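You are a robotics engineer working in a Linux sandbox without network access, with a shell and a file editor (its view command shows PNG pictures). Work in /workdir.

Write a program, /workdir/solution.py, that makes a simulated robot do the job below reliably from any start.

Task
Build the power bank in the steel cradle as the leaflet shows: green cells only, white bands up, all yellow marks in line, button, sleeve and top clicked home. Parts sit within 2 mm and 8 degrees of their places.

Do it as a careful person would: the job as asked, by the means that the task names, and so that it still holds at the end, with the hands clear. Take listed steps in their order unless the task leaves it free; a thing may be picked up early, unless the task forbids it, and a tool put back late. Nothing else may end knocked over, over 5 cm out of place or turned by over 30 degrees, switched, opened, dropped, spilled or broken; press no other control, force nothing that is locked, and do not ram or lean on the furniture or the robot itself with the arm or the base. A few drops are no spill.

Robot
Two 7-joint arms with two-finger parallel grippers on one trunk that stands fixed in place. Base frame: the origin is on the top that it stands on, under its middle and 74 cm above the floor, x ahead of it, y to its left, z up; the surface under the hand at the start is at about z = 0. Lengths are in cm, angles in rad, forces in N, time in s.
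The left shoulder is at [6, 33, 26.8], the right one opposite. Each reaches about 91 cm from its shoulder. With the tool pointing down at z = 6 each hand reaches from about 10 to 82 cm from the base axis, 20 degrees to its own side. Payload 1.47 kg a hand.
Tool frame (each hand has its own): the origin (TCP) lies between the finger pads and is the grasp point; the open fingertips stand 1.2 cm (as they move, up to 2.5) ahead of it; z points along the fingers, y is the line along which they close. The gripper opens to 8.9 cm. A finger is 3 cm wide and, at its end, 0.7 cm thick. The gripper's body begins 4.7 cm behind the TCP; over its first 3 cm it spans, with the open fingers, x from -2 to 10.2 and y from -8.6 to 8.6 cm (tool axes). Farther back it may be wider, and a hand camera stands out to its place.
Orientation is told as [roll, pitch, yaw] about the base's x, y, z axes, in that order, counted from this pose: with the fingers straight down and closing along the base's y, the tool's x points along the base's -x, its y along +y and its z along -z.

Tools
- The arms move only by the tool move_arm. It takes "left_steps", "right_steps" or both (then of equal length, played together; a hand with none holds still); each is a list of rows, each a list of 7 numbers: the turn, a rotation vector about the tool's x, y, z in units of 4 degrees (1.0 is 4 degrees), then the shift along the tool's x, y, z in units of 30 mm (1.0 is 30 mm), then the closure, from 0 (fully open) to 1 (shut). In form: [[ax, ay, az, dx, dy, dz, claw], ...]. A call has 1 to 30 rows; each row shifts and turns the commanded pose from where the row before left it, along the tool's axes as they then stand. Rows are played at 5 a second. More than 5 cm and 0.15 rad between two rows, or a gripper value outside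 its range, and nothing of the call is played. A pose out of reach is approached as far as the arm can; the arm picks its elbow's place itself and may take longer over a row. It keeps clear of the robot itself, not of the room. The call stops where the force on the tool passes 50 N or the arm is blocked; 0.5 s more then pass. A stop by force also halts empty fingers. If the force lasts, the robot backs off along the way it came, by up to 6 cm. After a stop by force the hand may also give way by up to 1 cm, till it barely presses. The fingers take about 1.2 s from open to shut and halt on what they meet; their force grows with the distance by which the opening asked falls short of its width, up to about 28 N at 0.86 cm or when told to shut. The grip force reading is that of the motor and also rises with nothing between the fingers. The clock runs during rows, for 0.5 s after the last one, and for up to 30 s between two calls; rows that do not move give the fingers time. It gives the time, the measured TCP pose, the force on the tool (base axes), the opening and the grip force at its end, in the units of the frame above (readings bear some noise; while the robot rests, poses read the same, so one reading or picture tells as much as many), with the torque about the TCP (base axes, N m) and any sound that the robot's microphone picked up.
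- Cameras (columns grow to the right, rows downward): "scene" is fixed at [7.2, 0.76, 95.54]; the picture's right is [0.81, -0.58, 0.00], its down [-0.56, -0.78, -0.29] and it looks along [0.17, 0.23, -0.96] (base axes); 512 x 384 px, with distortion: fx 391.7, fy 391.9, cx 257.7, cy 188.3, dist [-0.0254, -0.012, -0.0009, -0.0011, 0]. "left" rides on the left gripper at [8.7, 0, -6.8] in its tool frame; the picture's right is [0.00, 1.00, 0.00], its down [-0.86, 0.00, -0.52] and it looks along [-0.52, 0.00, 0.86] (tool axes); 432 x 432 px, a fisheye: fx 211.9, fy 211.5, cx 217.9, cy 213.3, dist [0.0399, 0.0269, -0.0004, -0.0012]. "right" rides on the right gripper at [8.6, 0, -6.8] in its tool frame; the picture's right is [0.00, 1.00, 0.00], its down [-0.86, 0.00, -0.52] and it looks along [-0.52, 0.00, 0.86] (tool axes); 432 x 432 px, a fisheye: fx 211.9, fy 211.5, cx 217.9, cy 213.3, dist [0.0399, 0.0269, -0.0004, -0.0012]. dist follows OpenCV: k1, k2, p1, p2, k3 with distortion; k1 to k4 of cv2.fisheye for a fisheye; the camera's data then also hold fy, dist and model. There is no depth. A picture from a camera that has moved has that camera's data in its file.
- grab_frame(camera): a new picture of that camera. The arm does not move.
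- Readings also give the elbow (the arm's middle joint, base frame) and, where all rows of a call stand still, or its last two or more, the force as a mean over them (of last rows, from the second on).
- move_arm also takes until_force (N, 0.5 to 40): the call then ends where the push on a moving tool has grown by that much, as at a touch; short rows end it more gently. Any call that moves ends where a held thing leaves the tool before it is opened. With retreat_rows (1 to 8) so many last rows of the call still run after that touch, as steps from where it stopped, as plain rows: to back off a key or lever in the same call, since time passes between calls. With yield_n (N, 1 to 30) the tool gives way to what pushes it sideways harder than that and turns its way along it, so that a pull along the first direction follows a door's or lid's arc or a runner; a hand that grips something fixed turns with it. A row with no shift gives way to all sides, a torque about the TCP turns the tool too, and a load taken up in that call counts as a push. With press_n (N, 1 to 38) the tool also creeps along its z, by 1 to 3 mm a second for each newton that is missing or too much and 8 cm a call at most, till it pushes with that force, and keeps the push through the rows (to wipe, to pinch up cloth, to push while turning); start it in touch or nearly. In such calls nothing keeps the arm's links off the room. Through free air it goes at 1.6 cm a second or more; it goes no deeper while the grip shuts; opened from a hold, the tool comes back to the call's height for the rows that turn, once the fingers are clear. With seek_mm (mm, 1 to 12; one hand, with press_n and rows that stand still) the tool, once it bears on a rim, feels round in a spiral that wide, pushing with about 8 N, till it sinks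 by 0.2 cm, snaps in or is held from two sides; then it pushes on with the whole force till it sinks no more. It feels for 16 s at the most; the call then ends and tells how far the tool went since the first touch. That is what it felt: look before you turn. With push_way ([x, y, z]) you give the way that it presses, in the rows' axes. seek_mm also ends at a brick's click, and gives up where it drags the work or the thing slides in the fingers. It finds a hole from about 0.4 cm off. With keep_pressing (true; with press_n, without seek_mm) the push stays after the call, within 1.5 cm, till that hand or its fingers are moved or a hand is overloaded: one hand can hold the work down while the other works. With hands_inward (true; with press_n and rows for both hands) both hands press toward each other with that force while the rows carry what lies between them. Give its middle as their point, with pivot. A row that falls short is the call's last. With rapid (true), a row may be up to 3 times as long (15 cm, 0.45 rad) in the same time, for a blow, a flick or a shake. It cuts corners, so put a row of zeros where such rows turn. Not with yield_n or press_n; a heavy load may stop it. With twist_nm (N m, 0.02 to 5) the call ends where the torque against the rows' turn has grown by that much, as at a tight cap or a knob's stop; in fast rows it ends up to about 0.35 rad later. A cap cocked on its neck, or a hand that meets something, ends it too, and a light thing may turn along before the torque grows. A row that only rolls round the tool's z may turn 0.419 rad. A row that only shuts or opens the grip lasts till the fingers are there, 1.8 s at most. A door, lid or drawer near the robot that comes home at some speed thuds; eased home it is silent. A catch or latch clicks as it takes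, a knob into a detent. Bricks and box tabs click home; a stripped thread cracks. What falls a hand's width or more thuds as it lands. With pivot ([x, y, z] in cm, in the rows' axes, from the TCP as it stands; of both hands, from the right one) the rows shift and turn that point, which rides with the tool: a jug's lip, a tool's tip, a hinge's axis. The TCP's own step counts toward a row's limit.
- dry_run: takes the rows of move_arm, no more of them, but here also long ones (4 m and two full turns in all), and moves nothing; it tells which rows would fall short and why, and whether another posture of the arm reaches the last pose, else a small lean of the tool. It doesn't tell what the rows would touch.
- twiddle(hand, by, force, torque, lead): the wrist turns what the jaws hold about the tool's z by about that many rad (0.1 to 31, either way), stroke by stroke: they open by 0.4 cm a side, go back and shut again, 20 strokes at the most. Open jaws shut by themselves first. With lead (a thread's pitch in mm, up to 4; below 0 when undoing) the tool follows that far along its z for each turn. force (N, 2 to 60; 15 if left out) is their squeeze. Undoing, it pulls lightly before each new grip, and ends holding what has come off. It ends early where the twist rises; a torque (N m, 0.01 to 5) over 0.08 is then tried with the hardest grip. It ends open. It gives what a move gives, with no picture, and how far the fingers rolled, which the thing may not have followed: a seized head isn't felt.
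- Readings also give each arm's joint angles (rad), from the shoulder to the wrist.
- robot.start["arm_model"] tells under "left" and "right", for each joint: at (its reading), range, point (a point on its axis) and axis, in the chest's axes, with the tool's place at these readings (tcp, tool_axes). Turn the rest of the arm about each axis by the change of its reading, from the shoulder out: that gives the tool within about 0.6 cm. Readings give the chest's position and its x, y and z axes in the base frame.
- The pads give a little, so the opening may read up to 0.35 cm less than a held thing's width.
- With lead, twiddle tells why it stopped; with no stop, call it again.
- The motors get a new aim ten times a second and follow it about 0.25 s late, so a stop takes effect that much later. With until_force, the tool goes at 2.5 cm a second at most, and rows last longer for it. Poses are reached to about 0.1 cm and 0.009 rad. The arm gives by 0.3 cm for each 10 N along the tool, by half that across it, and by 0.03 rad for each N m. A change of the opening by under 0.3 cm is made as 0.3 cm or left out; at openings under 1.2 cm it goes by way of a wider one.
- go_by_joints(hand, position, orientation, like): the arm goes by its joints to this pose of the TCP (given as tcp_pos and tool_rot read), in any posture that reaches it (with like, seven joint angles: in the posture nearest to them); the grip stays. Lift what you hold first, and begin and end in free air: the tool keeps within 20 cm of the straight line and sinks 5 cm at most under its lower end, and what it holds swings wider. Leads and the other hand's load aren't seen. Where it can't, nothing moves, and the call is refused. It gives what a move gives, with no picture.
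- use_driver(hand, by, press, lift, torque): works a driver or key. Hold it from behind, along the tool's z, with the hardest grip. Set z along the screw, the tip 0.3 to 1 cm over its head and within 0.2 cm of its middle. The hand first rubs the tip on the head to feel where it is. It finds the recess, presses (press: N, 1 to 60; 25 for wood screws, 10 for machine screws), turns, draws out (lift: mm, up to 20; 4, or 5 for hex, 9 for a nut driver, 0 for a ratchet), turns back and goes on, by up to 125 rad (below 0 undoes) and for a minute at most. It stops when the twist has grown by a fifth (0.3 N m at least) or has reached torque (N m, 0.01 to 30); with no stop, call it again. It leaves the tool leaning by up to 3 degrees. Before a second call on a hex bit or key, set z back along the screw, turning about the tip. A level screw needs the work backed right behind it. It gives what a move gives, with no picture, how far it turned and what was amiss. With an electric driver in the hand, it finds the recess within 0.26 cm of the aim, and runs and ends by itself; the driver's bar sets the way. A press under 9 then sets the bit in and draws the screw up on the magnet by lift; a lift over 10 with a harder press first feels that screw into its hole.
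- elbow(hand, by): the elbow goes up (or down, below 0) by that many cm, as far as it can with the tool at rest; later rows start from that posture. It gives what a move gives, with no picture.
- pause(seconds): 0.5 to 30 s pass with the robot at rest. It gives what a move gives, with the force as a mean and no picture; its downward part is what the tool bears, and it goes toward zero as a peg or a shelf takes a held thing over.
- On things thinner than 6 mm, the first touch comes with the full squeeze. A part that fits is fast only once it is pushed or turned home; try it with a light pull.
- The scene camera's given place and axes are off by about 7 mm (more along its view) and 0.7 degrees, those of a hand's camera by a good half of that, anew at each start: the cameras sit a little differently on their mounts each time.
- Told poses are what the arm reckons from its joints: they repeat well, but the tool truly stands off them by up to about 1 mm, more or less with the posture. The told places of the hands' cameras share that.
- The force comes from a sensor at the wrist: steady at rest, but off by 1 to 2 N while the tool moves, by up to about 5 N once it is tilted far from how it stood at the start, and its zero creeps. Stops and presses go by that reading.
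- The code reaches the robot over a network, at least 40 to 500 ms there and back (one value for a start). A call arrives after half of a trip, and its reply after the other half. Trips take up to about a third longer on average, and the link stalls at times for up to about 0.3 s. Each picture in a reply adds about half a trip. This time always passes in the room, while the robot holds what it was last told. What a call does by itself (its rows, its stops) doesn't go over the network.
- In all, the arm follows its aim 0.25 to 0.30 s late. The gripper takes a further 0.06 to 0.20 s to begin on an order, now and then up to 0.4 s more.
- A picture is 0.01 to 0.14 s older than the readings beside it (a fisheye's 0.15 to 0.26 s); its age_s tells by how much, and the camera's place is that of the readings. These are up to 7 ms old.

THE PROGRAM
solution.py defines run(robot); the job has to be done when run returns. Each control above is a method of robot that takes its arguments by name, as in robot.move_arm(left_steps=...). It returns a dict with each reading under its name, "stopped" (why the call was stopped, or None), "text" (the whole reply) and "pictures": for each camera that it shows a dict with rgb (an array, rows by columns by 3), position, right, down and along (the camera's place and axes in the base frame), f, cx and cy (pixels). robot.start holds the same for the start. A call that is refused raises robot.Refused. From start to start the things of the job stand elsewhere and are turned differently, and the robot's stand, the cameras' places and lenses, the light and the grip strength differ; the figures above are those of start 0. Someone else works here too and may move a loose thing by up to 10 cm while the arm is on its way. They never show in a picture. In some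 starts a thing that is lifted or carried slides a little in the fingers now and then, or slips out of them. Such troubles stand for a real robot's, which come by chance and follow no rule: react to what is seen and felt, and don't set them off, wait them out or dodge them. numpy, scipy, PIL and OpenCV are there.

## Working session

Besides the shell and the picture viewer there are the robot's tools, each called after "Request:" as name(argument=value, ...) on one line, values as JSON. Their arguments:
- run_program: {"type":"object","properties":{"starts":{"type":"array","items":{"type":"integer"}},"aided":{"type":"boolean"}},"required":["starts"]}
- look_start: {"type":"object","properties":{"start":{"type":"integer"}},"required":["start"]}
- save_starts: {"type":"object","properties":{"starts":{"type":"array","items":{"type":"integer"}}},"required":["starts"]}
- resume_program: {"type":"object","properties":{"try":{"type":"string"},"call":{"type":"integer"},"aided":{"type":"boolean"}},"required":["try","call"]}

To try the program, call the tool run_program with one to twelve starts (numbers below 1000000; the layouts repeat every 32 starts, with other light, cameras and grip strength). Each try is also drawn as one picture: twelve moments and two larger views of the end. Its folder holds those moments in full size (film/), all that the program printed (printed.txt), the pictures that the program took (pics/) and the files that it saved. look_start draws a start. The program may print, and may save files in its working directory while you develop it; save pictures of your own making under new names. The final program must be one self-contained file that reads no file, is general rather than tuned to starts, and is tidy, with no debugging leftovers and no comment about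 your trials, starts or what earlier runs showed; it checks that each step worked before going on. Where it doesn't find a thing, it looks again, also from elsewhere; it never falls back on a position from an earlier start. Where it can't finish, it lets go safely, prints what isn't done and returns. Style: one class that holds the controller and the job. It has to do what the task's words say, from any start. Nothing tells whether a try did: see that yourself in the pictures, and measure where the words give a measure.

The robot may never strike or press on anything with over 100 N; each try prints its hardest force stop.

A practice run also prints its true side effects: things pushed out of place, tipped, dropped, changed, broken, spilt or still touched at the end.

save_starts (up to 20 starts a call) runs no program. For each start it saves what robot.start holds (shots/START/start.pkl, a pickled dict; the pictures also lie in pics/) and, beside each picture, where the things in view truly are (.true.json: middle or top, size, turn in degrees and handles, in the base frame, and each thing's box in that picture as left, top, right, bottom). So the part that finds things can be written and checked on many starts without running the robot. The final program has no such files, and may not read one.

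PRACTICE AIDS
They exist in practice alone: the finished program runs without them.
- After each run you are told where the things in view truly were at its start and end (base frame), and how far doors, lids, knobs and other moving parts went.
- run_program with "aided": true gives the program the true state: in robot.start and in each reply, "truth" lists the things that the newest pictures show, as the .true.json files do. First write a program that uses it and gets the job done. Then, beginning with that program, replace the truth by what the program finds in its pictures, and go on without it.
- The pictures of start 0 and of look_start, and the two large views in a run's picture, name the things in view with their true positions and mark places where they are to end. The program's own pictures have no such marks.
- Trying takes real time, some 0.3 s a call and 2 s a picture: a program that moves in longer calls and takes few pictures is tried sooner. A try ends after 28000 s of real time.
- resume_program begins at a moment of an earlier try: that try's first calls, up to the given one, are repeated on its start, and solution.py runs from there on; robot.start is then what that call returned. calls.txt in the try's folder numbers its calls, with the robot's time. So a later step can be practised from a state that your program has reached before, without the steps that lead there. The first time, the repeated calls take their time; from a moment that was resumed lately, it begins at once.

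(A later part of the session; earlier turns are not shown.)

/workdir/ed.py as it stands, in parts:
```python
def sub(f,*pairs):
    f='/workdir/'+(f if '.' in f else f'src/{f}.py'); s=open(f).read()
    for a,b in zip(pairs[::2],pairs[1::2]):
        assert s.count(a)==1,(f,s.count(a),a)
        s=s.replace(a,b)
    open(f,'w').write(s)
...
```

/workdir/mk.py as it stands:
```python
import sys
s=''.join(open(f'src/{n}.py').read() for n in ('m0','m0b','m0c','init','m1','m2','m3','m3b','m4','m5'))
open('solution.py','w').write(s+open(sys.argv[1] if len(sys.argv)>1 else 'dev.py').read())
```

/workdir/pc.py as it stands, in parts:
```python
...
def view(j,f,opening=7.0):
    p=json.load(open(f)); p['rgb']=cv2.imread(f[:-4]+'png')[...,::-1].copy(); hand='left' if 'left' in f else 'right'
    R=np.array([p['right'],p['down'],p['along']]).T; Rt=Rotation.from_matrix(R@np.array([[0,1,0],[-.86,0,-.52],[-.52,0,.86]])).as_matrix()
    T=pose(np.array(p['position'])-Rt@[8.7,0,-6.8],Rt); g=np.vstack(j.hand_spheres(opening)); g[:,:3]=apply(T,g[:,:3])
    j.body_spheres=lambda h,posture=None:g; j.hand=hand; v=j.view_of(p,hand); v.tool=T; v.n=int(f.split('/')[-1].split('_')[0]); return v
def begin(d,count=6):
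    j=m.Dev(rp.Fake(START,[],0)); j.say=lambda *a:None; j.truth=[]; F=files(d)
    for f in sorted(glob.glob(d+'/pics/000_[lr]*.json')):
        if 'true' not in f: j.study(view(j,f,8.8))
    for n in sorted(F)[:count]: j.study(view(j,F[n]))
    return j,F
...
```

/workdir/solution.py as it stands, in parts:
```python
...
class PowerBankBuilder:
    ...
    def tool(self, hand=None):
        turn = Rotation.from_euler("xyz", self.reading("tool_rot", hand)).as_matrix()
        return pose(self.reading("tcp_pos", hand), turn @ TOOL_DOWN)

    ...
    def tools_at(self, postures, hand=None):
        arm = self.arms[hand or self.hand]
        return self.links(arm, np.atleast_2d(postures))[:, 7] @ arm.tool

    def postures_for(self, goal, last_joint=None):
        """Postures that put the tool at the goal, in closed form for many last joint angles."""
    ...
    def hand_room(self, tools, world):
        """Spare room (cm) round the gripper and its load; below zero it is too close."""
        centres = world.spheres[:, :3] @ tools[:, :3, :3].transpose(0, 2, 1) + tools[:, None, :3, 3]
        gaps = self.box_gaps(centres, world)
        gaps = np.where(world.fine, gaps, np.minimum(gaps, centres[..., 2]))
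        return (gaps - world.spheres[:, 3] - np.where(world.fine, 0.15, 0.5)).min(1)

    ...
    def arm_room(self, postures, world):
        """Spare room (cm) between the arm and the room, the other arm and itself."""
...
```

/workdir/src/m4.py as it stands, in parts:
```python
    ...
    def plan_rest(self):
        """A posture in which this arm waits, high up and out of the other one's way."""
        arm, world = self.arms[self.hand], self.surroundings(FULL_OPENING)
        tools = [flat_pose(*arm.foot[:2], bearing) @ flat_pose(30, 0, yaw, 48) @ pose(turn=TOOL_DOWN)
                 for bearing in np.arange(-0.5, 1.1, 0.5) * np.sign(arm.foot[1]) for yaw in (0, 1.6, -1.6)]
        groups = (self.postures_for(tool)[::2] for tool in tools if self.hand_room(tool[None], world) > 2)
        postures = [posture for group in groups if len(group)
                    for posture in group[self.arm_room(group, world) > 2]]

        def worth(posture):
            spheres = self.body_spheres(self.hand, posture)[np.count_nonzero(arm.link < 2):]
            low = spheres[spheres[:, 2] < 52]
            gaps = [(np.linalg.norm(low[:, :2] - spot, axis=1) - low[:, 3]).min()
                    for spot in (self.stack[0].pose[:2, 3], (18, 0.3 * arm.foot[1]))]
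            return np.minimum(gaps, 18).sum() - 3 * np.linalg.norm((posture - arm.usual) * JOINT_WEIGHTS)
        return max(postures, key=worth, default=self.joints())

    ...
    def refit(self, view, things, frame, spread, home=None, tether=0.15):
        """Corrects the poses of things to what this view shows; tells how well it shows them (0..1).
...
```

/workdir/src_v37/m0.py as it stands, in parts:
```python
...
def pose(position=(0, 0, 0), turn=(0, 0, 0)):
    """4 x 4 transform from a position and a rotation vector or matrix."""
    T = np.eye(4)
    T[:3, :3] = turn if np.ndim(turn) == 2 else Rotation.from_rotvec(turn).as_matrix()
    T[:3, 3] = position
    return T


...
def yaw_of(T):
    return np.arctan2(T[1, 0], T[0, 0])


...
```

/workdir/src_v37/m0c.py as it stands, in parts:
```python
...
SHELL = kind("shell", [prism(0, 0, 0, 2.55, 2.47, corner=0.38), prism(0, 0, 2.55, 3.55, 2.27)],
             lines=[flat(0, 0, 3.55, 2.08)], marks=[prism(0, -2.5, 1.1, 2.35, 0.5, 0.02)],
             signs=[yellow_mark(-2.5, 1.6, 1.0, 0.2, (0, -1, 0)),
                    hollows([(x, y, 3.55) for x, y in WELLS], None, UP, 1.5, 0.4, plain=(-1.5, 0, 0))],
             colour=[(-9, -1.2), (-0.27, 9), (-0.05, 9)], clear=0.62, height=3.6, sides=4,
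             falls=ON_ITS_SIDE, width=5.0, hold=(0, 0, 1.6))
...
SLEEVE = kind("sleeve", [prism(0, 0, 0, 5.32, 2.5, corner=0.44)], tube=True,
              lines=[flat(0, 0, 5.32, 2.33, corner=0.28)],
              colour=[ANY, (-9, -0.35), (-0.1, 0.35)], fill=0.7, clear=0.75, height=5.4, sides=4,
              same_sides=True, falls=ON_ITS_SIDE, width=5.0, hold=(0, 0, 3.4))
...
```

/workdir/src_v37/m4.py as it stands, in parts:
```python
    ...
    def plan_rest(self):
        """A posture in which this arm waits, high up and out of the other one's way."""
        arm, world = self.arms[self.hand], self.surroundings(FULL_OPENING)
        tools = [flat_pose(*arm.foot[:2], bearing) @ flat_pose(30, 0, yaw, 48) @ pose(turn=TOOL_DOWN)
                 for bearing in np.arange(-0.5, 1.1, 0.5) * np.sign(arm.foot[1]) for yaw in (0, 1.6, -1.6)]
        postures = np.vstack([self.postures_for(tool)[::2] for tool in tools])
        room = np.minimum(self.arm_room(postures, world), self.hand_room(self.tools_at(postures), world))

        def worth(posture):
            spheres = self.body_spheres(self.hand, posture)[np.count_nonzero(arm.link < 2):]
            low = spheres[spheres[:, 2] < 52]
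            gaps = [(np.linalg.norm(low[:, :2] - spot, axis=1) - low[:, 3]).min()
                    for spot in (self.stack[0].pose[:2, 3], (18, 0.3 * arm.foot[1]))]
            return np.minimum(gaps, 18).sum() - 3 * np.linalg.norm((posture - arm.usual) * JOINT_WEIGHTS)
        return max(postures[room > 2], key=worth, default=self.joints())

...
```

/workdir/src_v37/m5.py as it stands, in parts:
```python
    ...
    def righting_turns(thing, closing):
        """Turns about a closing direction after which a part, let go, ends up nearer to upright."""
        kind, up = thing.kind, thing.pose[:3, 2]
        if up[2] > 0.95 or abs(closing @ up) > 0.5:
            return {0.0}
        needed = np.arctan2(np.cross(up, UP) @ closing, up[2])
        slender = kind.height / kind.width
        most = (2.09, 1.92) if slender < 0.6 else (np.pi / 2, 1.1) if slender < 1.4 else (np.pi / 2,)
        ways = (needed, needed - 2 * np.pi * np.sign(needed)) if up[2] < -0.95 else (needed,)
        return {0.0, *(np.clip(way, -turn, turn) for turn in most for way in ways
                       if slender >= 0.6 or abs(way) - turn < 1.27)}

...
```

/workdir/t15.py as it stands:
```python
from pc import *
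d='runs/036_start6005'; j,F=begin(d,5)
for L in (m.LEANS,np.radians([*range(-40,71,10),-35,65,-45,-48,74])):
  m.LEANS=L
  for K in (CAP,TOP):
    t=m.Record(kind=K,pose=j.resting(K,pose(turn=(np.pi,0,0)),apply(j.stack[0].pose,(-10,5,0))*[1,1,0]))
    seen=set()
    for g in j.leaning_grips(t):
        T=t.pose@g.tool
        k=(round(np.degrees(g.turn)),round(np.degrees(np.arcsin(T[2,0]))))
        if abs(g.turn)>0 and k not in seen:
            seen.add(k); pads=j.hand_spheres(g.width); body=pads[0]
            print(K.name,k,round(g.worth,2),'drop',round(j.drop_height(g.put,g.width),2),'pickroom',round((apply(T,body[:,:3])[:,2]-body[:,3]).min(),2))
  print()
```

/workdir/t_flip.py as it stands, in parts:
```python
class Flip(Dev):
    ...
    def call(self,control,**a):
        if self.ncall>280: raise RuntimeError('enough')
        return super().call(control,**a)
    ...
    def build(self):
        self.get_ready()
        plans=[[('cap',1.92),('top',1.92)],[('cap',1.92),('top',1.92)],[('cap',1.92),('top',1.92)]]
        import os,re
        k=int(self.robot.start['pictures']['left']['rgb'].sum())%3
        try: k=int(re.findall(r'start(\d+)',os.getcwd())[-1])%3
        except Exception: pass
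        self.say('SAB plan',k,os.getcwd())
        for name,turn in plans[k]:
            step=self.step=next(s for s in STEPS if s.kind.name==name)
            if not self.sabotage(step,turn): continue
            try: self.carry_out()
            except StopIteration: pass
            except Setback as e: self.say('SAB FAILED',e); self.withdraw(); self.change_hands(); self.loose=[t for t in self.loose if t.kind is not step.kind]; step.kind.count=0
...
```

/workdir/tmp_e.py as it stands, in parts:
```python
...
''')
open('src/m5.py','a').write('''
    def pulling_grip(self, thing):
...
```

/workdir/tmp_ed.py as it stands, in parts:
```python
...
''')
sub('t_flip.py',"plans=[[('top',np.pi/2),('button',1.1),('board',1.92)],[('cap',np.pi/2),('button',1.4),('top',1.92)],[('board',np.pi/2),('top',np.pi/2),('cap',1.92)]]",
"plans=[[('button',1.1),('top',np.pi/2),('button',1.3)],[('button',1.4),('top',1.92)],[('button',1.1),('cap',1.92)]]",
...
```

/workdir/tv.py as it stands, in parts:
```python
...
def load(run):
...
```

```bash
cd /workdir && cat chk.py | head -40; python3 chk.py 037; python3 - <<'E'
import json,glob
for f in glob.glob('shots/13/pics/*.true.json'):
    for t in json.load(open(f))['things']:
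        if 'cradle' in t['name']: print(f,t)
E
ls runs/037_start5069 runs/037_start5069/film
```

```text
import sys,glob,json,numpy as np,cv2
CR={**{k:(32.6,27) for k in (0,2,5,8,13,21,24)},**{k:(32.6,47) for k in (6,12,17,23,31)},18:(32.6,37),20:(27.6,42),30:(22.6,27)}
def row(d):
    s=int(d.split('start')[1]); c=np.array(CR.get(s%32,(56.3,31.4))); groups=[]; last=-9
    for i,f in enumerate(sorted(glob.glob(d+'/pics/*.json'),key=lambda f:int(f.split('/')[-1].split('_')[0]))):
        j=json.load(open(f))
        if j.get('model')!='fisheye': continue
        R=np.array([j['right'],j['down'],j['along']]).T; p=np.array(j['position'])
        Rt=R@np.array([[0,1,0],[-.86,0,-.52],[-.52,0,.86]]); tcp=p-Rt@[8.7,0,-6.8]
        if np.linalg.norm(tcp[:2]-c)<3 and Rt[2,2]<-0.98 and tcp[2]<19:
            if i!=last+1: groups.append([])
            groups[-1].append((f,j,R,p)); last=i
    out=[]
    for g in [g for g in groups if len(g)>2][-6:]:
        f,j,R,p=g[-1]; im=cv2.imread(f[:-4]+'png'); q=R.T@(np.r_[c,7.6]-p)
        (u,v),=cv2.fisheye.projectPoints(q.reshape(1,1,3),np.zeros(3),np.zeros(3),np.array([[j['f'],0,j['cx']],[0,j['fy'],j['cy']],[0,0,1]]),np.array(j['dist']))[0][0]
        h=int(4.6*j['f']/np.linalg.norm(q)); im=cv2.resize(cv2.getRectSubPix(im,(2*h,2*h),(u,v)),(200,200),interpolation=cv2.INTER_CUBIC)
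        cv2.putText(im,'%d %s'%(s,f.split('/')[-1][:3]),(2,12),0,0.42,(0,255,255),1); out.append(im)
    return np.hstack([np.zeros((200,200,3),np.uint8)]*(6-len(out))+out)
ds=sorted(glob.glob('runs/%s_start*'%sys.argv[1]))
for k in range(0,len(ds),6): cv2.imwrite('v/chk%d.png'%(k//6),np.vstack([row(d) for d in ds[k:k+6]]))
shots/13/pics/000_scene.true.json {'name': 'steel cradle', 'centre': [32.6, 27.0, 1.2], 'size': [9.6, 9.6, 2.4], 'yaw': -90.0, 'tilt': 0, 'foot_top_z': [0.0, 2.4], 'box': [259, 185, 296, 212]}
shots/13/pics/000_right.true.json {'name': 'steel cradle', 'centre': [32.6, 27.0, 1.2], 'size': [9.6, 9.6, 2.4], 'yaw': -90.0, 'tilt': 0, 'foot_top_z': [0.0, 2.4], 'box': [297, 43, 383, 122]}
shots/13/pics/000_left.true.json {'name': 'steel cradle', 'centre': [32.6, 27.0, 1.2], 'size': [9.6, 9.6, 2.4], 'yaw': -90.0, 'tilt': 0, 'foot_top_z': [0.0, 2.4], 'box': [112, 126, 169, 175]}
runs/037_start5069:
calls.txt
film
film.png
pics
printed.txt
solution.py

runs/037_start5069/film:
00_0s.png
01_81s.png
02_123s.png
03_219s.png
04_343s.png
05_534s.png
06_740s.png
07_1023s.png
08_1259s.png
09_1553s.png
10_1815s.png
11_2134s.png
```

View /workdir/runs/037_start5069/film.png

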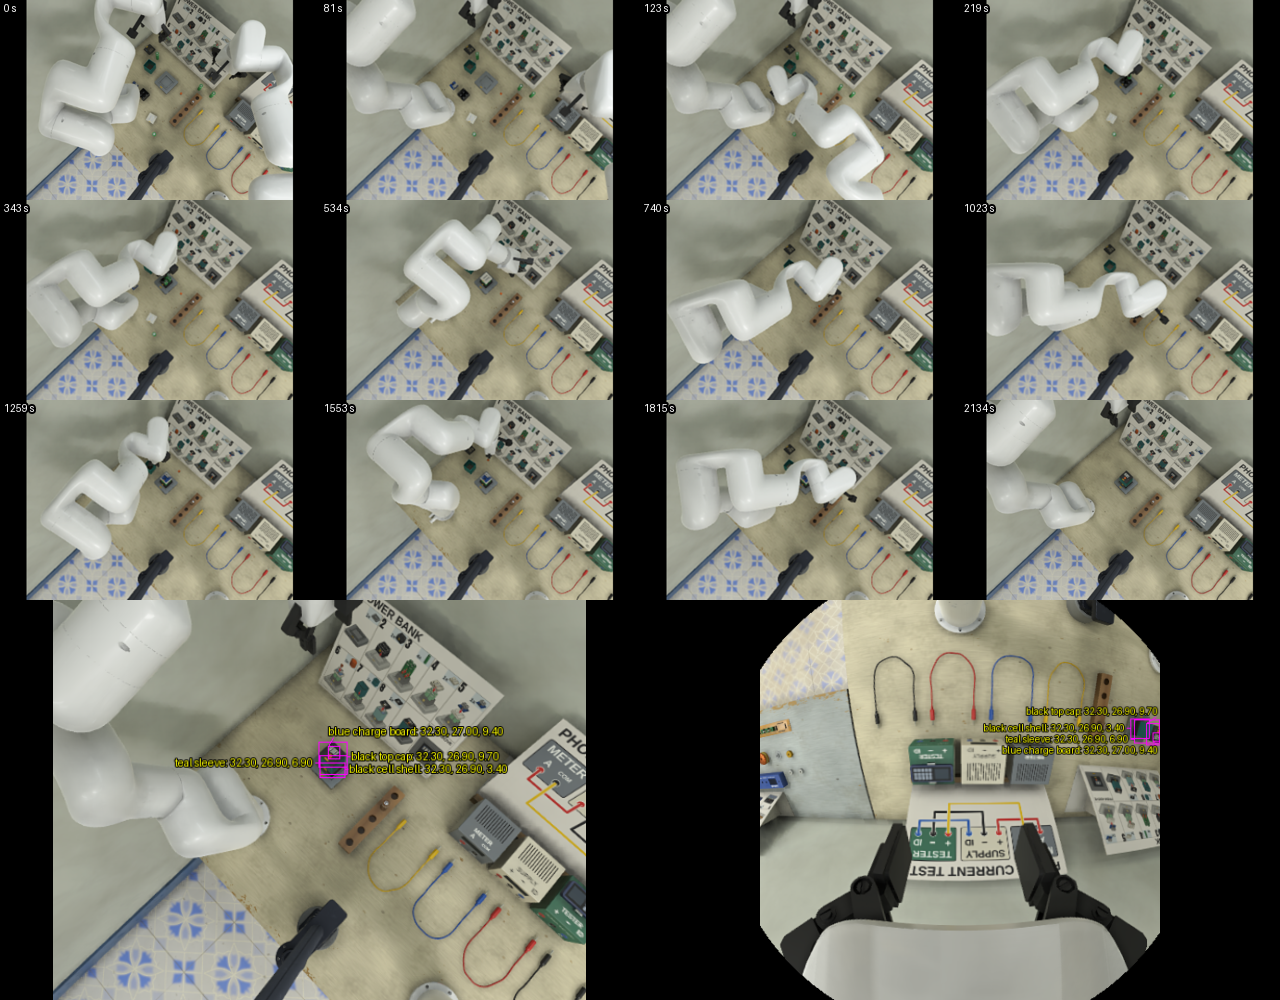

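```bash
cd /workdir && python3 mk.py && cat > t19.py <<'E'
from pc import *
d='runs/037_start5069'; j,F=begin(d,8); C=j.stack[0].pose.copy(); print(C[:3,3]); ims=[]
j.loose=[]
for n in sorted(F):
    if 'left' not in F[n]: continue
    p=json.load(open(F[n])); P=np.array(p['position'])
    if np.linalg.norm(P[:2]-C[:2,3])>14 or P[2]>32: continue
    v=view(j,F[n],6); j.stack[0].pose=C.copy(); j.stack=j.stack[:1]
    box=Record(kind=SHELL,pose=C@pose((0,0,1.6))); box2=Record(kind=SLEEVE,pose=C@pose((0,0,4.2)))
    j.stack+=[box,box2]
    s=j.refit(v,[j.stack[0]],C,[0.2,0.2,0.01,0.002,0.002,0.03]); a=j.stack[0].pose
    s2=j.refit(v,[box],C,[0.2,0.2,0.01,0.002,0.002,0.03]); b=box.pose
    print(n,P.round(0),'cradle',(a-C)[:2,3],round(np.degrees(yaw_of(a)),1),round(s,2),'shell',(b-C)[:2,3],round(np.degrees(yaw_of(b)),1),round(s2,2))
E
python3 t19.py 2>&1 | cut -c1-140 | awk 'NR%2'
```

```text
[32.61 27.    0.  ]
12 [27. 17. 22.] cradle [-0.05 -0.07] -89.8 0.67 shell [0. 0.] -90.0 0
118 [34. 34. 20.] cradle [-0.29 -0.01] -92.1 0.77 shell [0. 0.] -90.0 0
151 [32. 34. 24.] cradle [-0.28 -0.04] -91.9 0.67 shell [0. 0.] -90.0 0
163 [31. 35. 22.] cradle [-0.27 -0.03] -91.9 0.75 shell [0. 0.] -90.0 0
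192 [34. 37. 20.] cradle [-0.26 -0.04] -92.0 0.72 shell [0. 0.] -90.0 0
231 [40. 28. 25.] cradle [-0.28 -0.13] -92.0 0.77 shell [-0.04  0.01] -89.9 0.42
243 [40. 28. 22.] cradle [-0.31 -0.12] -92.2 0.77 shell [0. 0.] -90.0 0
280 [32. 18. 18.] cradle [ 0.08 -0.11] -91.3 0.53 shell [0. 0.] -90.0 0
299 [28. 37. 18.] cradle [-0.28 -0.05] -92.2 0.87 shell [-0.01 -0.09] -90.9 0.67
305 [28. 37. 10.] cradle [-0.25 -0.06] -91.9 0.61 shell [0. 0.] -90.0 0
352 [24. 28. 21.] cradle [-0.08 -0.07] -92.4 0.44 shell [ 0.1 -0.1] -90.1 0.45
365 [25. 28. 23.] cradle [-0.12 -0.06] -92.2 0.48 shell [ 0.03 -0.09] -89.8 0.33
374 [40. 21. 12.] cradle [0. 0.] -90.0 0 shell [0. 0.] -90.0 0
381 [40. 21. 10.] cradle [-0.03 -0.09] -91.7 0.33 shell [-0.23 -0.03] -88.9 0.8
404 [26. 23. 18.] cradle [-0.12 -0.08] -92.3 0.43 shell [ 0.06 -0.11] -90.4 0.5
410 [45. 21. 22.] cradle [ 0.13 -0.15] -91.5 0.48 shell [ 0.03 -0.04] -90.0 0.31
425 [44. 30. 22.] cradle [-0.26 -0.05] -92.2 0.72 shell [0.05 0.02] -89.2 0.42
452 [35. 16. 18.] cradle [ 0.07 -0.12] -91.3 0.34 shell [-0.01  0.07] -90.5 0.71
464 [36. 30. 22.] cradle [-0.23 -0.04] -91.6 0.59 shell [ 0.07 -0.11] -91.6 0.76
497 [44. 29. 22.] cradle [-0.28 -0.11] -92.1 0.71 shell [0. 0.] -90.0 0
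514 [34. 27. 22.] cradle [-0.32 -0.1 ] -92.1 0.9 shell [0. 0.] -90.0 0
530 [30. 35. 22.] cradle [ 0.12 -0.02] -91.9 0.51 shell [0. 0.] -90.0 0
546 [34. 13. 17.] cradle [-0.06 -0.07] -90.5 0.31 shell [-0.09  0.09] -90.7 0.69
573 [43. 22. 22.] cradle [-0.27 -0.2 ] -91.9 0.7 shell [0. 0.] -90.0 0
614 [42. 21. 22.] cradle [-0.17 -0.03] -90.3 0.43 shell [-0.1  -0.06] -89.9 0.67
622 [34. 40. 22.] cradle [-0.28  0.01] -91.8 0.7 shell [0. 0.] -90.0 0
679 [32. 29. 18.] cradle [ 0.11 -0.11] -92.2 0.45 shell [0. 0.] -90.0 0
712 [42. 36. 22.] cradle [-0.26 -0.04] -92.2 0.74 shell [0. 0.] -90.0 0
769 [43. 30. 22.] cradle [0. 0.] -90.0 0 shell [0. 0.] -90.0 0
790 [43. 23. 18.] cradle [ 0.08 -0.16] -92.0 0.49 shell [0. 0.] -90.0 0
796 [42. 23.  9.] cradle [0. 0.] -90.0 0 shell [0. 0.] -90.0 0
814 [43. 33. 22.] cradle [0. 0.] -90.0 0 shell [0. 0.] -90.0 0
826 [35. 19. 22.] cradle [-0.13 -0.15] -91.8 0.45 shell [-0.1   0.05] -90.4 0.53
847 [29. 21. 22.] cradle [ 0.06 -0.09] -91.9 0.53 shell [0. 0.] -90.0 0
853 [35. 35. 18.] cradle [ 0.1 -0.1] -92.0 0.58 shell [0. 0.] -90.0 0
882 [29. 21. 22.] cradle [ 0.06 -0.11] -91.7 0.54 shell [0. 0.] -90.0 0
925 [40. 29. 18.] cradle [-0.08 -0.13] -92.1 0.4 shell [0.02 0.01] -90.1 0.37
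932 [42. 31. 18.] cradle [-0.02 -0.13] -91.9 0.51 shell [-0.06 -0.02] -89.7 0.38
938 [43. 31. 10.] cradle [0. 0.] -90.0 0 shell [0. 0.] -90.0 0
953 [26. 29. 28.] cradle [ 0.13 -0.03] -90.8 0.4 shell [-0.12 -0.08] -90.0 0.38
977 [41. 27. 28.] cradle [-0.29 -0.11] -92.2 0.74 shell [ 0.38 -0.03] -90.4 0.5
1038 [43. 25. 22.] cradle [-0.01 -0.08] -90.0 0.31 shell [0. 0.] -90.0 0
1046 [35. 25. 18.] cradle [ 0.  -0.1] -91.6 0.35 shell [0. 0.] -90.0 0
1078 [39. 27. 20.] cradle [-0.11 -0.14] -92.0 0.41 shell [0. 0.] -90.0 0
1110 [41. 27. 24.] cradle [-0.29 -0.12] -92.2 0.73 shell [0. 0.] -90.0 0
1131 [41. 27. 23.] cradle [-0.3  -0.11] -92.2 0.75 shell [-0.01 -0.01] -90.0 0.5
1159 [41. 27. 20.] cradle [-0.27 -0.15] -91.9 0.72 shell [0. 0.] -90.0 0
```

View /workdir/v/chk1.png

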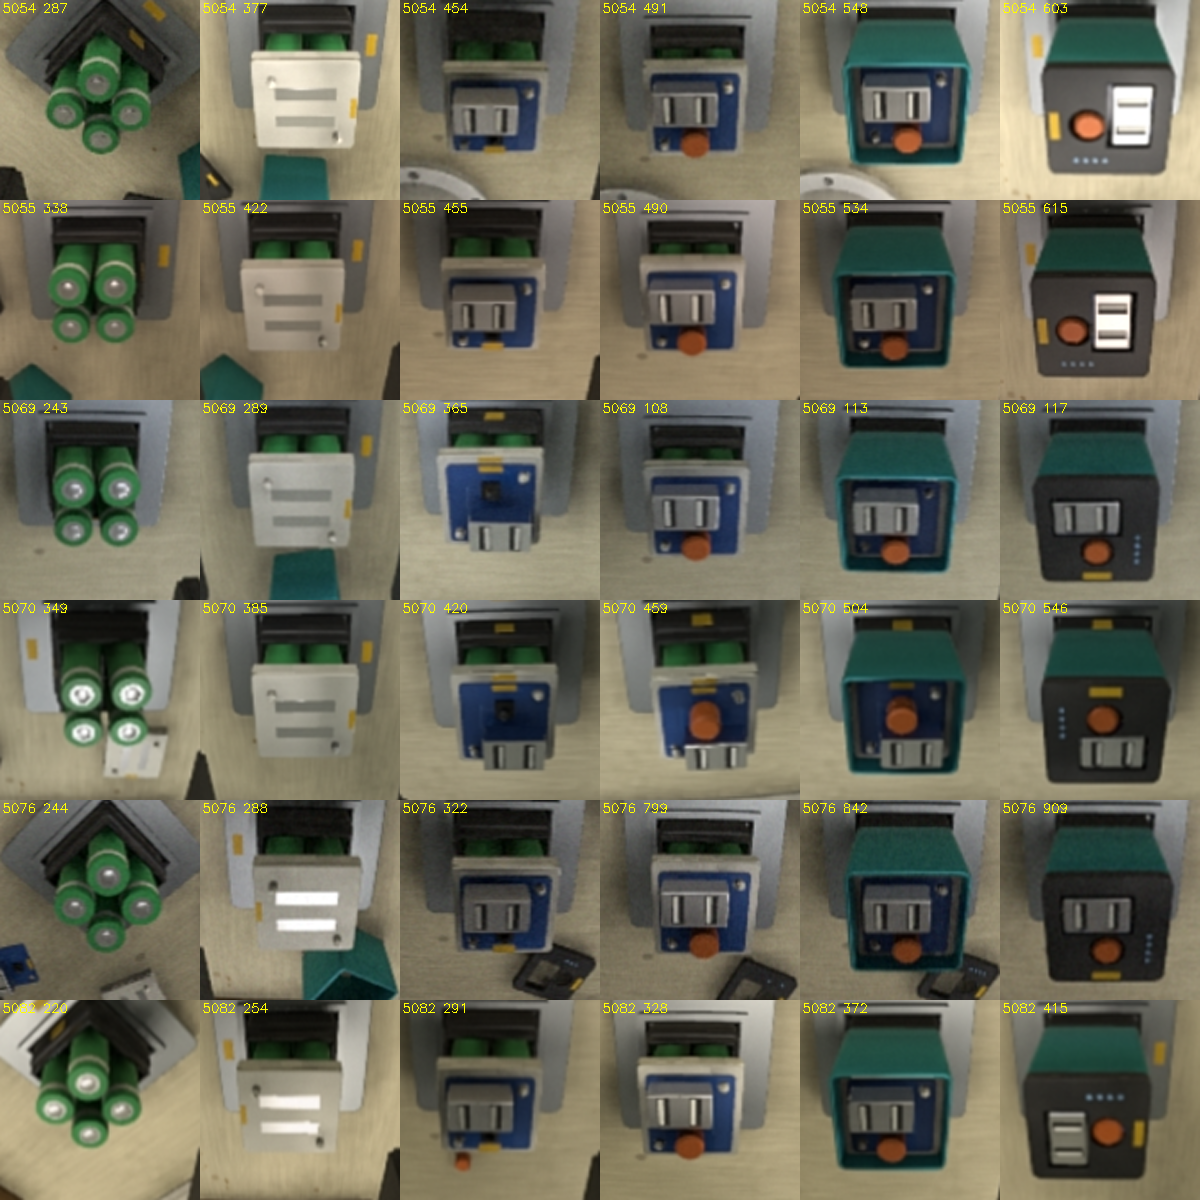

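```bash
cd /workdir && cat seq.py | head -20; python3 - <<'E'
import json,glob,numpy as np
for d,a,b in (('runs/037_start5076',322,790),):
  out=[]
  for f in sorted(glob.glob(d+'/pics/*.json'),key=lambda f:int(f.split('/')[-1].split('_')[0])):
    n=int(f.split('/')[-1].split('_')[0]); j=json.load(open(f))
    if a<=n<=b and j.get('model')=='fisheye':
        R=np.array([j['right'],j['down'],j['along']]).T; p=np.array(j['position']); Rt=R@np.array([[0,1,0],[-.86,0,-.52],[-.52,0,.86]]); t=p-Rt@[8.7,0,-6.8]
        out.append('%d%s(%.0f,%.0f,%.1f|%.0f)'%(n,f.split('_')[-1][0],*t,np.degrees(np.arccos(np.clip(-Rt[2,2],-1,1)))))
  print(' '.join(out))
E
```

```text
"""python3 seq.py DIR first last [step]: the middle of each picture, with the tool's place"""
import sys,glob,json,numpy as np,cv2
d=sys.argv[1]; a,b=int(sys.argv[2]),int(sys.argv[3]); out=[]
for f in sorted(glob.glob(d+'/pics/*.json'),key=lambda f:int(f.split('/')[-1].split('_')[0])):
    n=int(f.split('/')[-1].split('_')[0])
    if f.endswith('true.json') or not a<=n<=b: continue
    j=json.load(open(f))
    if j.get('model')!='fisheye': continue
    R=np.array([j['right'],j['down'],j['along']]).T; Rt=R@np.array([[0,1,0],[-.86,0,-.52],[-.52,0,.86]]); tcp=np.array(j['position'])-Rt@[8.7,0,-6.8]
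    if tcp[2]>float(sys.argv[4]) if len(sys.argv)>4 else 0: continue
    im=cv2.resize(cv2.imread(f[:-4]+'png')[120:320,118:318],(160,160),interpolation=cv2.INTER_AREA)
    cv2.putText(im,'%d %.0f,%.0f,%.1f'%(n,*tcp),(2,12),0,0.42,(0,255,255),1); out.append(im)
print(len(out))
if len(out)>48: out=[out[int(i)] for i in np.linspace(0,len(out)-1,48)]
out+=[0*out[0]]*(-len(out)%8)
cv2.imwrite('v/a.png',np.vstack([np.hstack(out[i:i+8]) for i in range(0,len(out),8)]))
322l(28,43,15.8|0) 328l(4,43,10.9|45) 336l(1,46,11.0|45) 343l(-4,53,14.9|0) 346l(4,57,15.0|0) 349l(11,58,15.0|0) 352l(-5,58,15.0|0) 361l(19,42,15.0|0) 370l(-4,57,15.0|0) 373l(-5,50,15.0|0) 377l(11,58,15.0|0) 380l(3,58,21.0|0) 383l(-5,50,15.0|0) 386l(3,58,15.0|0) 389l(11,58,14.9|0) 392l(-5,58,14.9|0) 396l(12,53,11.0|0) 400l(-4,53,11.0|0) 407l(8,49,10.9|0) 411l(20,41,14.9|0) 420l(12,57,15.0|0) 423l(-4,57,15.0|0) 426l(4,57,14.9|0) 429l(4,57,15.0|0) 433l(-4,57,14.9|0) 437l(-5,58,15.0|0) 441l(3,43,10.9|45) 450l(-1,45,10.8|45) 455l(23,48,14.9|0) 458l(11,57,15.0|0) 465l(19,41,14.9|0) 471l(-5,49,15.0|0) 480l(3,57,15.0|0) 483l(3,57,14.9|0) 486l(11,53,10.9|0) 490l(-5,49,10.9|0) 499l(7,49,10.9|0) 502l(11,50,15.0|0) 505l(19,50,14.9|0) 508l(20,42,14.9|0) 521l(2,43,11.0|45) 529l(0,47,10.9|45) 534l(-4,53,15.0|0) 538l(7,53,20.9|0) 542l(-1,53,15.0|0) 546l(-5,50,11.0|0) 553l(7,49,11.0|0) 556l(-9,49,11.0|0) 565l(2,44,10.9|45) 573l(0,47,10.9|44) 578l(20,48,15.0|0) 583l(23,45,14.9|0) 587l(-5,58,15.0|0) 592l(3,58,14.9|0) 595l(19,58,15.0|0) 598l(3,58,15.0|0) 601l(19,50,15.0|0) 604l(11,58,15.0|0) 608l(-5,53,11.0|0) 611l(11,53,11.0|0) 619l(7,49,11.0|0) 624l(-5,49,15.0|0) 630l(19,58,14.9|0) 635l(3,43,11.0|45) 643l(1,47,10.8|45) 648l(4,56,21.0|0) 651l(-6,58,15.0|0) 654l(-9,50,11.0|0) 657l(-10,50,11.0|0) 660l(-1,54,11.0|0) 667l(1,44,11.0|70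) 670l(1,44,4.5|70) 673l(1,43,2.4|70) 677l(1,43,2.3|70) 692l(32,54,11.5|4) 696l(15,52,15.0|0) 699l(19,54,11.0|0) 702l(31,54,11.0|0) 706l(23,51,11.0|0) 709l(40,46,15.0|0) 712l(16,54,15.0|0) 715l(32,38,15.0|0) 719l(40,38,15.0|0) 725l(31,55,11.4|0) 728l(31,55,5.1|0) 731l(31,55,2.6|0) 735l(31,55,2.6|0) 749l(30,55,11.2|63) 753l(31,55,15.0|0) 756l(23,51,11.0|0) 759l(31,55,11.0|0) 762l(31,55,10.9|0) 766l(30,55,11.4|0) 769l(30,55,4.9|0) 772l(30,55,2.8|0) 776l(30,55,2.7|0) 783l(26,42,14.4|0) 787l(26,42,12.9|0)
```

View /workdir/v/chk0.png

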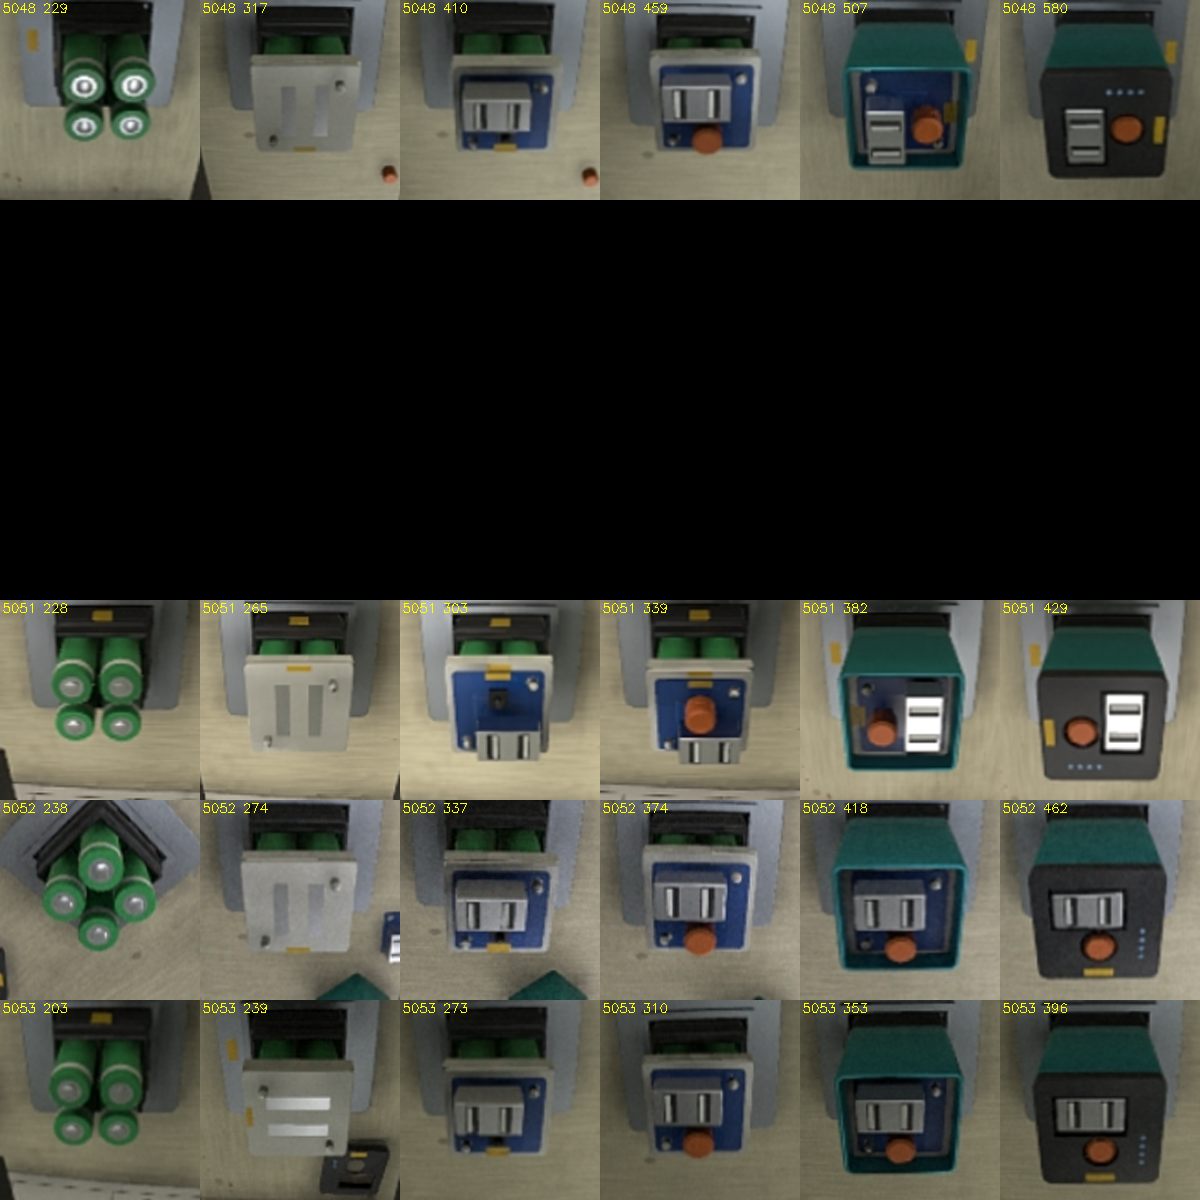

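```bash
cd /workdir && cat > tmp_a.py <<'E'
from ed import *
sub('src/m5.py',"(2.09, 1.92) if","(2.02, 1.92) if")
sub('src/m4.py',"""        groups = (self.postures_for(tool)[::2] for tool in tools if self.hand_room(tool[None], world) > 2)
        postures = [posture for group in groups if len(group)
                    for posture in group[self.arm_room(group, world) > 2]]
""","""        postures = np.vstack([self.postures_for(tool)[::2] for tool in tools])
        room = np.concatenate([np.minimum(self.arm_room(few, world), self.hand_room(self.tools_at(few), world))
                               for few in np.array_split(postures, len(postures) // 100 + 1)])
""")
sub('src/m4.py',"max(postures, key=worth","max(postures[room > 2], key=worth")
sub('src/m4.py',"""        room = np.concatenate([np.minimum(self.arm_room(few, world), self.hand_room(self.tools_at(few), world))
                               for few in np.array_split(postures, len(postures) // 100 + 1)])
""","""        room = np.hstack([np.minimum(self.arm_room(few, world), self.hand_room(self.tools_at(few), world))
                          for few in np.array_split(postures, len(postures) // 100 + 1)])
""")
sub('t_flip.py',"self.ncall>280","self.ncall>190","[[('cap',1.92),('top',1.92)],[('cap',1.92),('top',1.92)],[('cap',1.92),('top',1.92)]]","[[('cap',1.92)]]*3",
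"        if self.ncall>190: raise","        if self.ncall>190: import resource; print('MB',resource.getrusage(0).ru_maxrss//1024); raise")
E
python3 tmp_a.py && python3 mk.py && python3 t15.py | head -12; python3 t18.py 0 5050 30; cat t_flip.py >> solution.py
```

```text
cap (116, -40) 7.89 drop 0.0 pickroom 0.41
cap (110, -35) 7.75 drop 0.0 pickroom 1.51
cap (110, -40) 7.54 drop 0.0 pickroom 0.41
cap (-110, 70) 7.09 drop 0.29 pickroom 1.79
cap (-116, 70) 6.61 drop 0.51 pickroom 1.78
cap (-110, 65) 6.55 drop 0.23 pickroom 2.04
cap (-116, 65) 4.83 drop 1.36 pickroom 2.29
cap (-110, 60) 4.77 drop 1.07 pickroom 2.58
top (-110, 70) 6.52 drop 0.11 pickroom 1.63
top (116, -40) 6.15 drop 0.0 pickroom 0.35
top (-116, 70) 5.98 drop 0.39 pickroom 1.63
top (110, -35) 5.86 drop 0.0 pickroom 1.44
0 ('left', 1, 0) [36.0, -33.0, 48.0] (3, 0) cpu 8 MB 269 
5050 ('left', 3, 0) [32.0, -19.0, 48.0] (4, 0) cpu 5 MB 269 
30 ('left', 2, 0) [36.0, -33.0, 48.0] (5, 0) cpu 11 MB 375 
```

Request:
run_program(starts=[6005,6012,6013,6014], aided=true)

```text
start 6005: the program ran to its end; ended at 456 s after 191 calls; force stops 0; side effects: none; picture: runs/040_start6005/film.png
truly, at the start (base frame, cm): black cell shell middle [12.1, 6.4, 1.8], turned 46.0 degrees; green cell middle [24.8, 5.5, 3.3], turned -93.0 degrees; green cell middle [44.1, 8.0, 3.3], turned -59.0 degrees; green cell middle [29.2, 17.6, 3.3], turned 139.0 degrees; green cell middle [27.7, -0.8, 3.3], turned -132.0 degrees; white contact cap middle [43.0, 20.8, 0.8], turned 12.0 degrees; blue charge board middle [23.4, 21.9, 0.8], turned 47.0 degrees; orange button middle [23.9, 39.7, 0.6], turned -163.0 degrees; teal sleeve middle [38.2, 41.9, 2.7], turned -113.0 degrees; black top cap middle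 [10.6, 16.8, 0.6], turned -18.0 degrees; steel cradle middle [32.6, 27.0, 1.2], turned -90.0 degrees; rusty cell middle [33.4, 9.0, 3.8], turned -90.0 degrees; bench meter middle [46.1, -13.5, 4.0], turned -90.0 degrees; power bank leaflet middle [58.0, 21.5, 13.3], turned -90.0 degrees; yellow test plug middle [34.1, 2.6, 0.6], turned -90.0 degrees; yellow test plug middle [34.1, -8.6, 0.6], turned -90.0 degrees
truly, at the end (base frame, cm): black cell shell middle [12.1, 6.4, 1.8], turned 46.0 degrees; green cell middle [24.8, 5.5, 3.3], turned -93.0 degrees; green cell middle [44.1, 8.0, 3.3], turned -59.0 degrees; green cell middle [29.2, 17.6, 3.3], turned 139.0 degrees; green cell middle [27.7, -0.8, 3.3], turned -132.0 degrees; white contact cap middle [36.8, 16.0, 0.8], turned 46.0 degrees; blue charge board middle [23.4, 21.9, 0.8], turned 47.0 degrees; orange button middle [23.9, 39.7, 0.6], turned -163.0 degrees; teal sleeve middle [38.2, 41.9, 2.7], turned -113.0 degrees; black top cap middle [10.6, 16.8, 0.6], turned -18.0 degrees; steel cradle middle [32.6, 27.0, 1.2], turned -90.0 degrees; power bank leaflet middle [58.0, 21.5, 13.3], turned -90.0 degrees; rusty cell middle [33.4, 9.0, 3.8], turned -90.0 degrees; wooden cell stand middle [29.1, 9.0, 1.1], turned -90.0 degrees; yellow test plug middle [34.1, 2.6, 0.6], turned -90.0 degrees; short yellow lead middle [23.5, -3.0, 0.3]
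stack 1 setbacks 0

start 6012: the program ran to its end; ended at 237 s after 127 calls; force stops 0; side effects: none; picture: runs/040_start6012/film.png
truly, at the start (base frame, cm): black cell shell middle [48.5, 46.1, 1.8], turned -1.0 degrees; green cell middle [45.1, 52.4, 3.3], turned 154.0 degrees; green cell middle [38.6, 33.5, 3.3], turned -135.0 degrees; green cell middle [32.6, 46.9, 3.3], turned 15.0 degrees; green cell middle [62.1, 19.1, 3.3], turned 11.0 degrees; white contact cap middle [71.1, 32.2, 0.8], turned 131.0 degrees; blue charge board middle [45.0, 30.9, 0.8], turned -41.0 degrees; orange button middle [61.9, 51.5, 0.6], turned 150.0 degrees; teal sleeve middle [42.1, 38.6, 2.7], turned 180.0 degrees; black top cap middle [65.8, 41.4, 0.6], turned -94.0 degrees; wiring chart middle [38.9, -27.6, 14.0], turned -135.0 degrees; phone tester middle [18.1, -25.9, 4.7], turned -135.0 degrees; bench supply middle [27.6, -16.3, 4.0], turned -135.0 degrees; wooden cell stand middle [41.1, 21.1, 1.1], turned -135.0 degrees; rusty cell middle [44.1, 18.1, 3.8], turned -135.0 degrees; bench meter middle [37.2, -6.8, 4.0], turned -135.0 degrees
truly, at the end (base frame, cm): black cell shell middle [48.5, 46.1, 1.8], turned -1.0 degrees; green cell middle [45.1, 52.4, 3.3], turned 154.0 degrees; green cell middle [38.6, 33.5, 3.3], turned -135.0 degrees; green cell middle [32.6, 46.9, 3.3], turned 15.0 degrees; green cell middle [62.1, 19.1, 3.3], turned 11.0 degrees; white contact cap middle [47.2, 61.6, 0.8], turned 152.0 degrees; blue charge board middle [45.0, 30.9, 0.8], turned -41.0 degrees; orange button middle [61.9, 51.5, 0.6], turned 150.0 degrees; teal sleeve middle [42.1, 38.6, 2.7], turned 180.0 degrees; black top cap middle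 [65.8, 41.3, 0.6], turned -94.0 degrees; steel cradle middle [56.3, 31.4, 1.2], turned -135.0 degrees; wooden cell stand middle [41.1, 21.1, 1.1], turned -135.0 degrees; wiring chart middle [38.9, -27.6, 14.0], turned -135.0 degrees; rusty cell middle [44.1, 18.1, 3.8], turned -135.0 degrees; bench supply middle [27.6, -16.3, 4.0], turned -135.0 degrees
stack 1 setbacks 1

start 6013: the program ran to its end; ended at 299 s after 131 calls; force stops 0; side effects: none; picture: runs/040_start6013/film.png
truly, at the start (base frame, cm): black cell shell middle [51.6, 42.6, 1.8], turned -135.0 degrees; green cell middle [45.9, 26.0, 3.3], turned 99.0 degrees; green cell middle [50.7, 49.9, 3.3], turned 104.0 degrees; green cell middle [32.6, 40.4, 3.3], turned 130.0 degrees; green cell middle [43.6, 40.8, 3.3], turned -105.0 degrees; white contact cap middle [40.7, 34.4, 0.8], turned -94.0 degrees; blue charge board middle [67.9, 34.8, 0.8], turned -67.0 degrees; orange button middle [60.3, 46.5, 0.6], turned -89.0 degrees; teal sleeve middle [40.8, 49.4, 2.7], turned -11.0 degrees; black top cap middle [51.4, 20.5, 0.6], turned 129.0 degrees; wiring chart middle [38.9, -27.6, 14.0], turned -135.0 degrees; phone tester middle [18.1, -25.9, 4.7], turned -135.0 degrees; bench supply middle [27.6, -16.3, 4.0], turned -135.0 degrees; steel cradle middle [56.3, 31.4, 1.2], turned -135.0 degrees; bench meter middle [37.2, -6.8, 4.0], turned -135.0 degrees; wooden cell stand middle [41.1, 21.1, 1.1], turned -135.0 degrees
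truly, at the end (base frame, cm): black cell shell middle [51.6, 42.6, 1.8], turned -135.0 degrees; green cell middle [45.9, 26.0, 3.3], turned 99.0 degrees; green cell middle [50.7, 49.9, 3.3], turned 104.0 degrees; green cell middle [32.6, 40.4, 3.3], turned 130.0 degrees; green cell middle [43.6, 40.8, 3.3], turned -105.0 degrees; white contact cap middle [46.3, 60.1, 0.8], turned -153.0 degrees; blue charge board middle [67.9, 34.8, 0.8], turned -67.0 degrees; orange button middle [60.3, 46.5, 0.6], turned -89.0 degrees; teal sleeve middle [40.8, 49.4, 2.7], turned -11.0 degrees; black top cap middle [51.4, 20.5, 0.6], turned 129.0 degrees; steel cradle middle [56.3, 31.4, 1.2], turned -135.0 degrees; wooden cell stand middle [41.1, 21.1, 1.1], turned -135.0 degrees; rusty cell middle [44.1, 18.1, 3.8], turned -135.0 degrees; power bank leaflet middle [74.6, 17.9, 13.3], turned -141.0 degrees; wiring chart middle [38.9, -27.6, 14.0], turned -135.0 degrees; yellow test plug middle [40.1, 13.1, 0.6], turned -135.0 degrees
stack 1 setbacks 3

start 6014: the program ran to its end; ended at 471 s after 191 calls; force stops 0; side effects: none; picture: runs/040_start6014/film.png
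truly, at the start (base frame, cm): black cell shell middle [27.0, 17.6, 1.8], turned -83.0 degrees; green cell middle [33.9, 33.4, 3.3], turned 122.0 degrees; green cell middle [17.2, 15.5, 3.3], turned 63.0 degrees; green cell middle [13.9, 22.7, 3.3], turned -31.0 degrees; green cell middle [21.7, -4.3, 3.3], turned 22.0 degrees; white contact cap middle [1.9, 22.6, 0.8], turned -142.0 degrees; blue charge board middle [26.4, 48.1, 0.8], turned 38.0 degrees; orange button middle [33.6, 2.3, 0.6], turned -48.0 degrees; teal sleeve middle [23.4, 39.8, 2.7], turned -4.0 degrees; black top cap middle [31.8, 40.1, 0.6], turned -62.0 degrees; power bank leaflet middle [47.6, 28.9, 13.3], turned -89.0 degrees; bench meter middle [36.1, -13.5, 4.0], turned -90.0 degrees; rusty cell middle [23.4, 9.0, 3.8], turned -90.0 degrees; yellow test plug middle [24.1, 2.6, 0.6], turned -90.0 degrees; steel cradle middle [22.6, 27.0, 1.2], turned -90.0 degrees; yellow test plug middle [24.1, -8.6, 0.6], turned -90.0 degrees
truly, at the end (base frame, cm): black cell shell middle [27.0, 17.6, 1.8], turned -83.0 degrees; green cell middle [33.9, 33.4, 3.3], turned 122.0 degrees; green cell middle [17.2, 15.5, 3.3], turned 63.0 degrees; green cell middle [13.9, 22.7, 3.3], turned -31.0 degrees; green cell middle [21.7, -4.3, 3.3], turned 22.0 degrees; white contact cap middle [0.3, 20.6, 0.8], turned 33.0 degrees; blue charge board middle [26.4, 48.1, 0.8], turned 38.0 degrees; orange button middle [33.6, 2.3, 0.6], turned -48.0 degrees; teal sleeve middle [23.4, 39.8, 2.7], turned -4.0 degrees; black top cap middle [31.8, 40.1, 0.6], turned -62.0 degrees; rusty cell middle [23.4, 9.0, 3.8], turned -90.0 degrees; wooden cell stand middle [19.1, 9.0, 1.1], turned -90.0 degrees; steel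 cradle middle [22.6, 27.0, 1.2], turned -90.0 degrees; yellow test plug middle [24.1, 2.6, 0.6], turned -90.0 degrees; short yellow lead middle [13.5, -3.0, 0.3]; yellow test plug middle [24.1, -8.6, 0.6], turned -90.0 degrees
stack 1 setbacks 2
```

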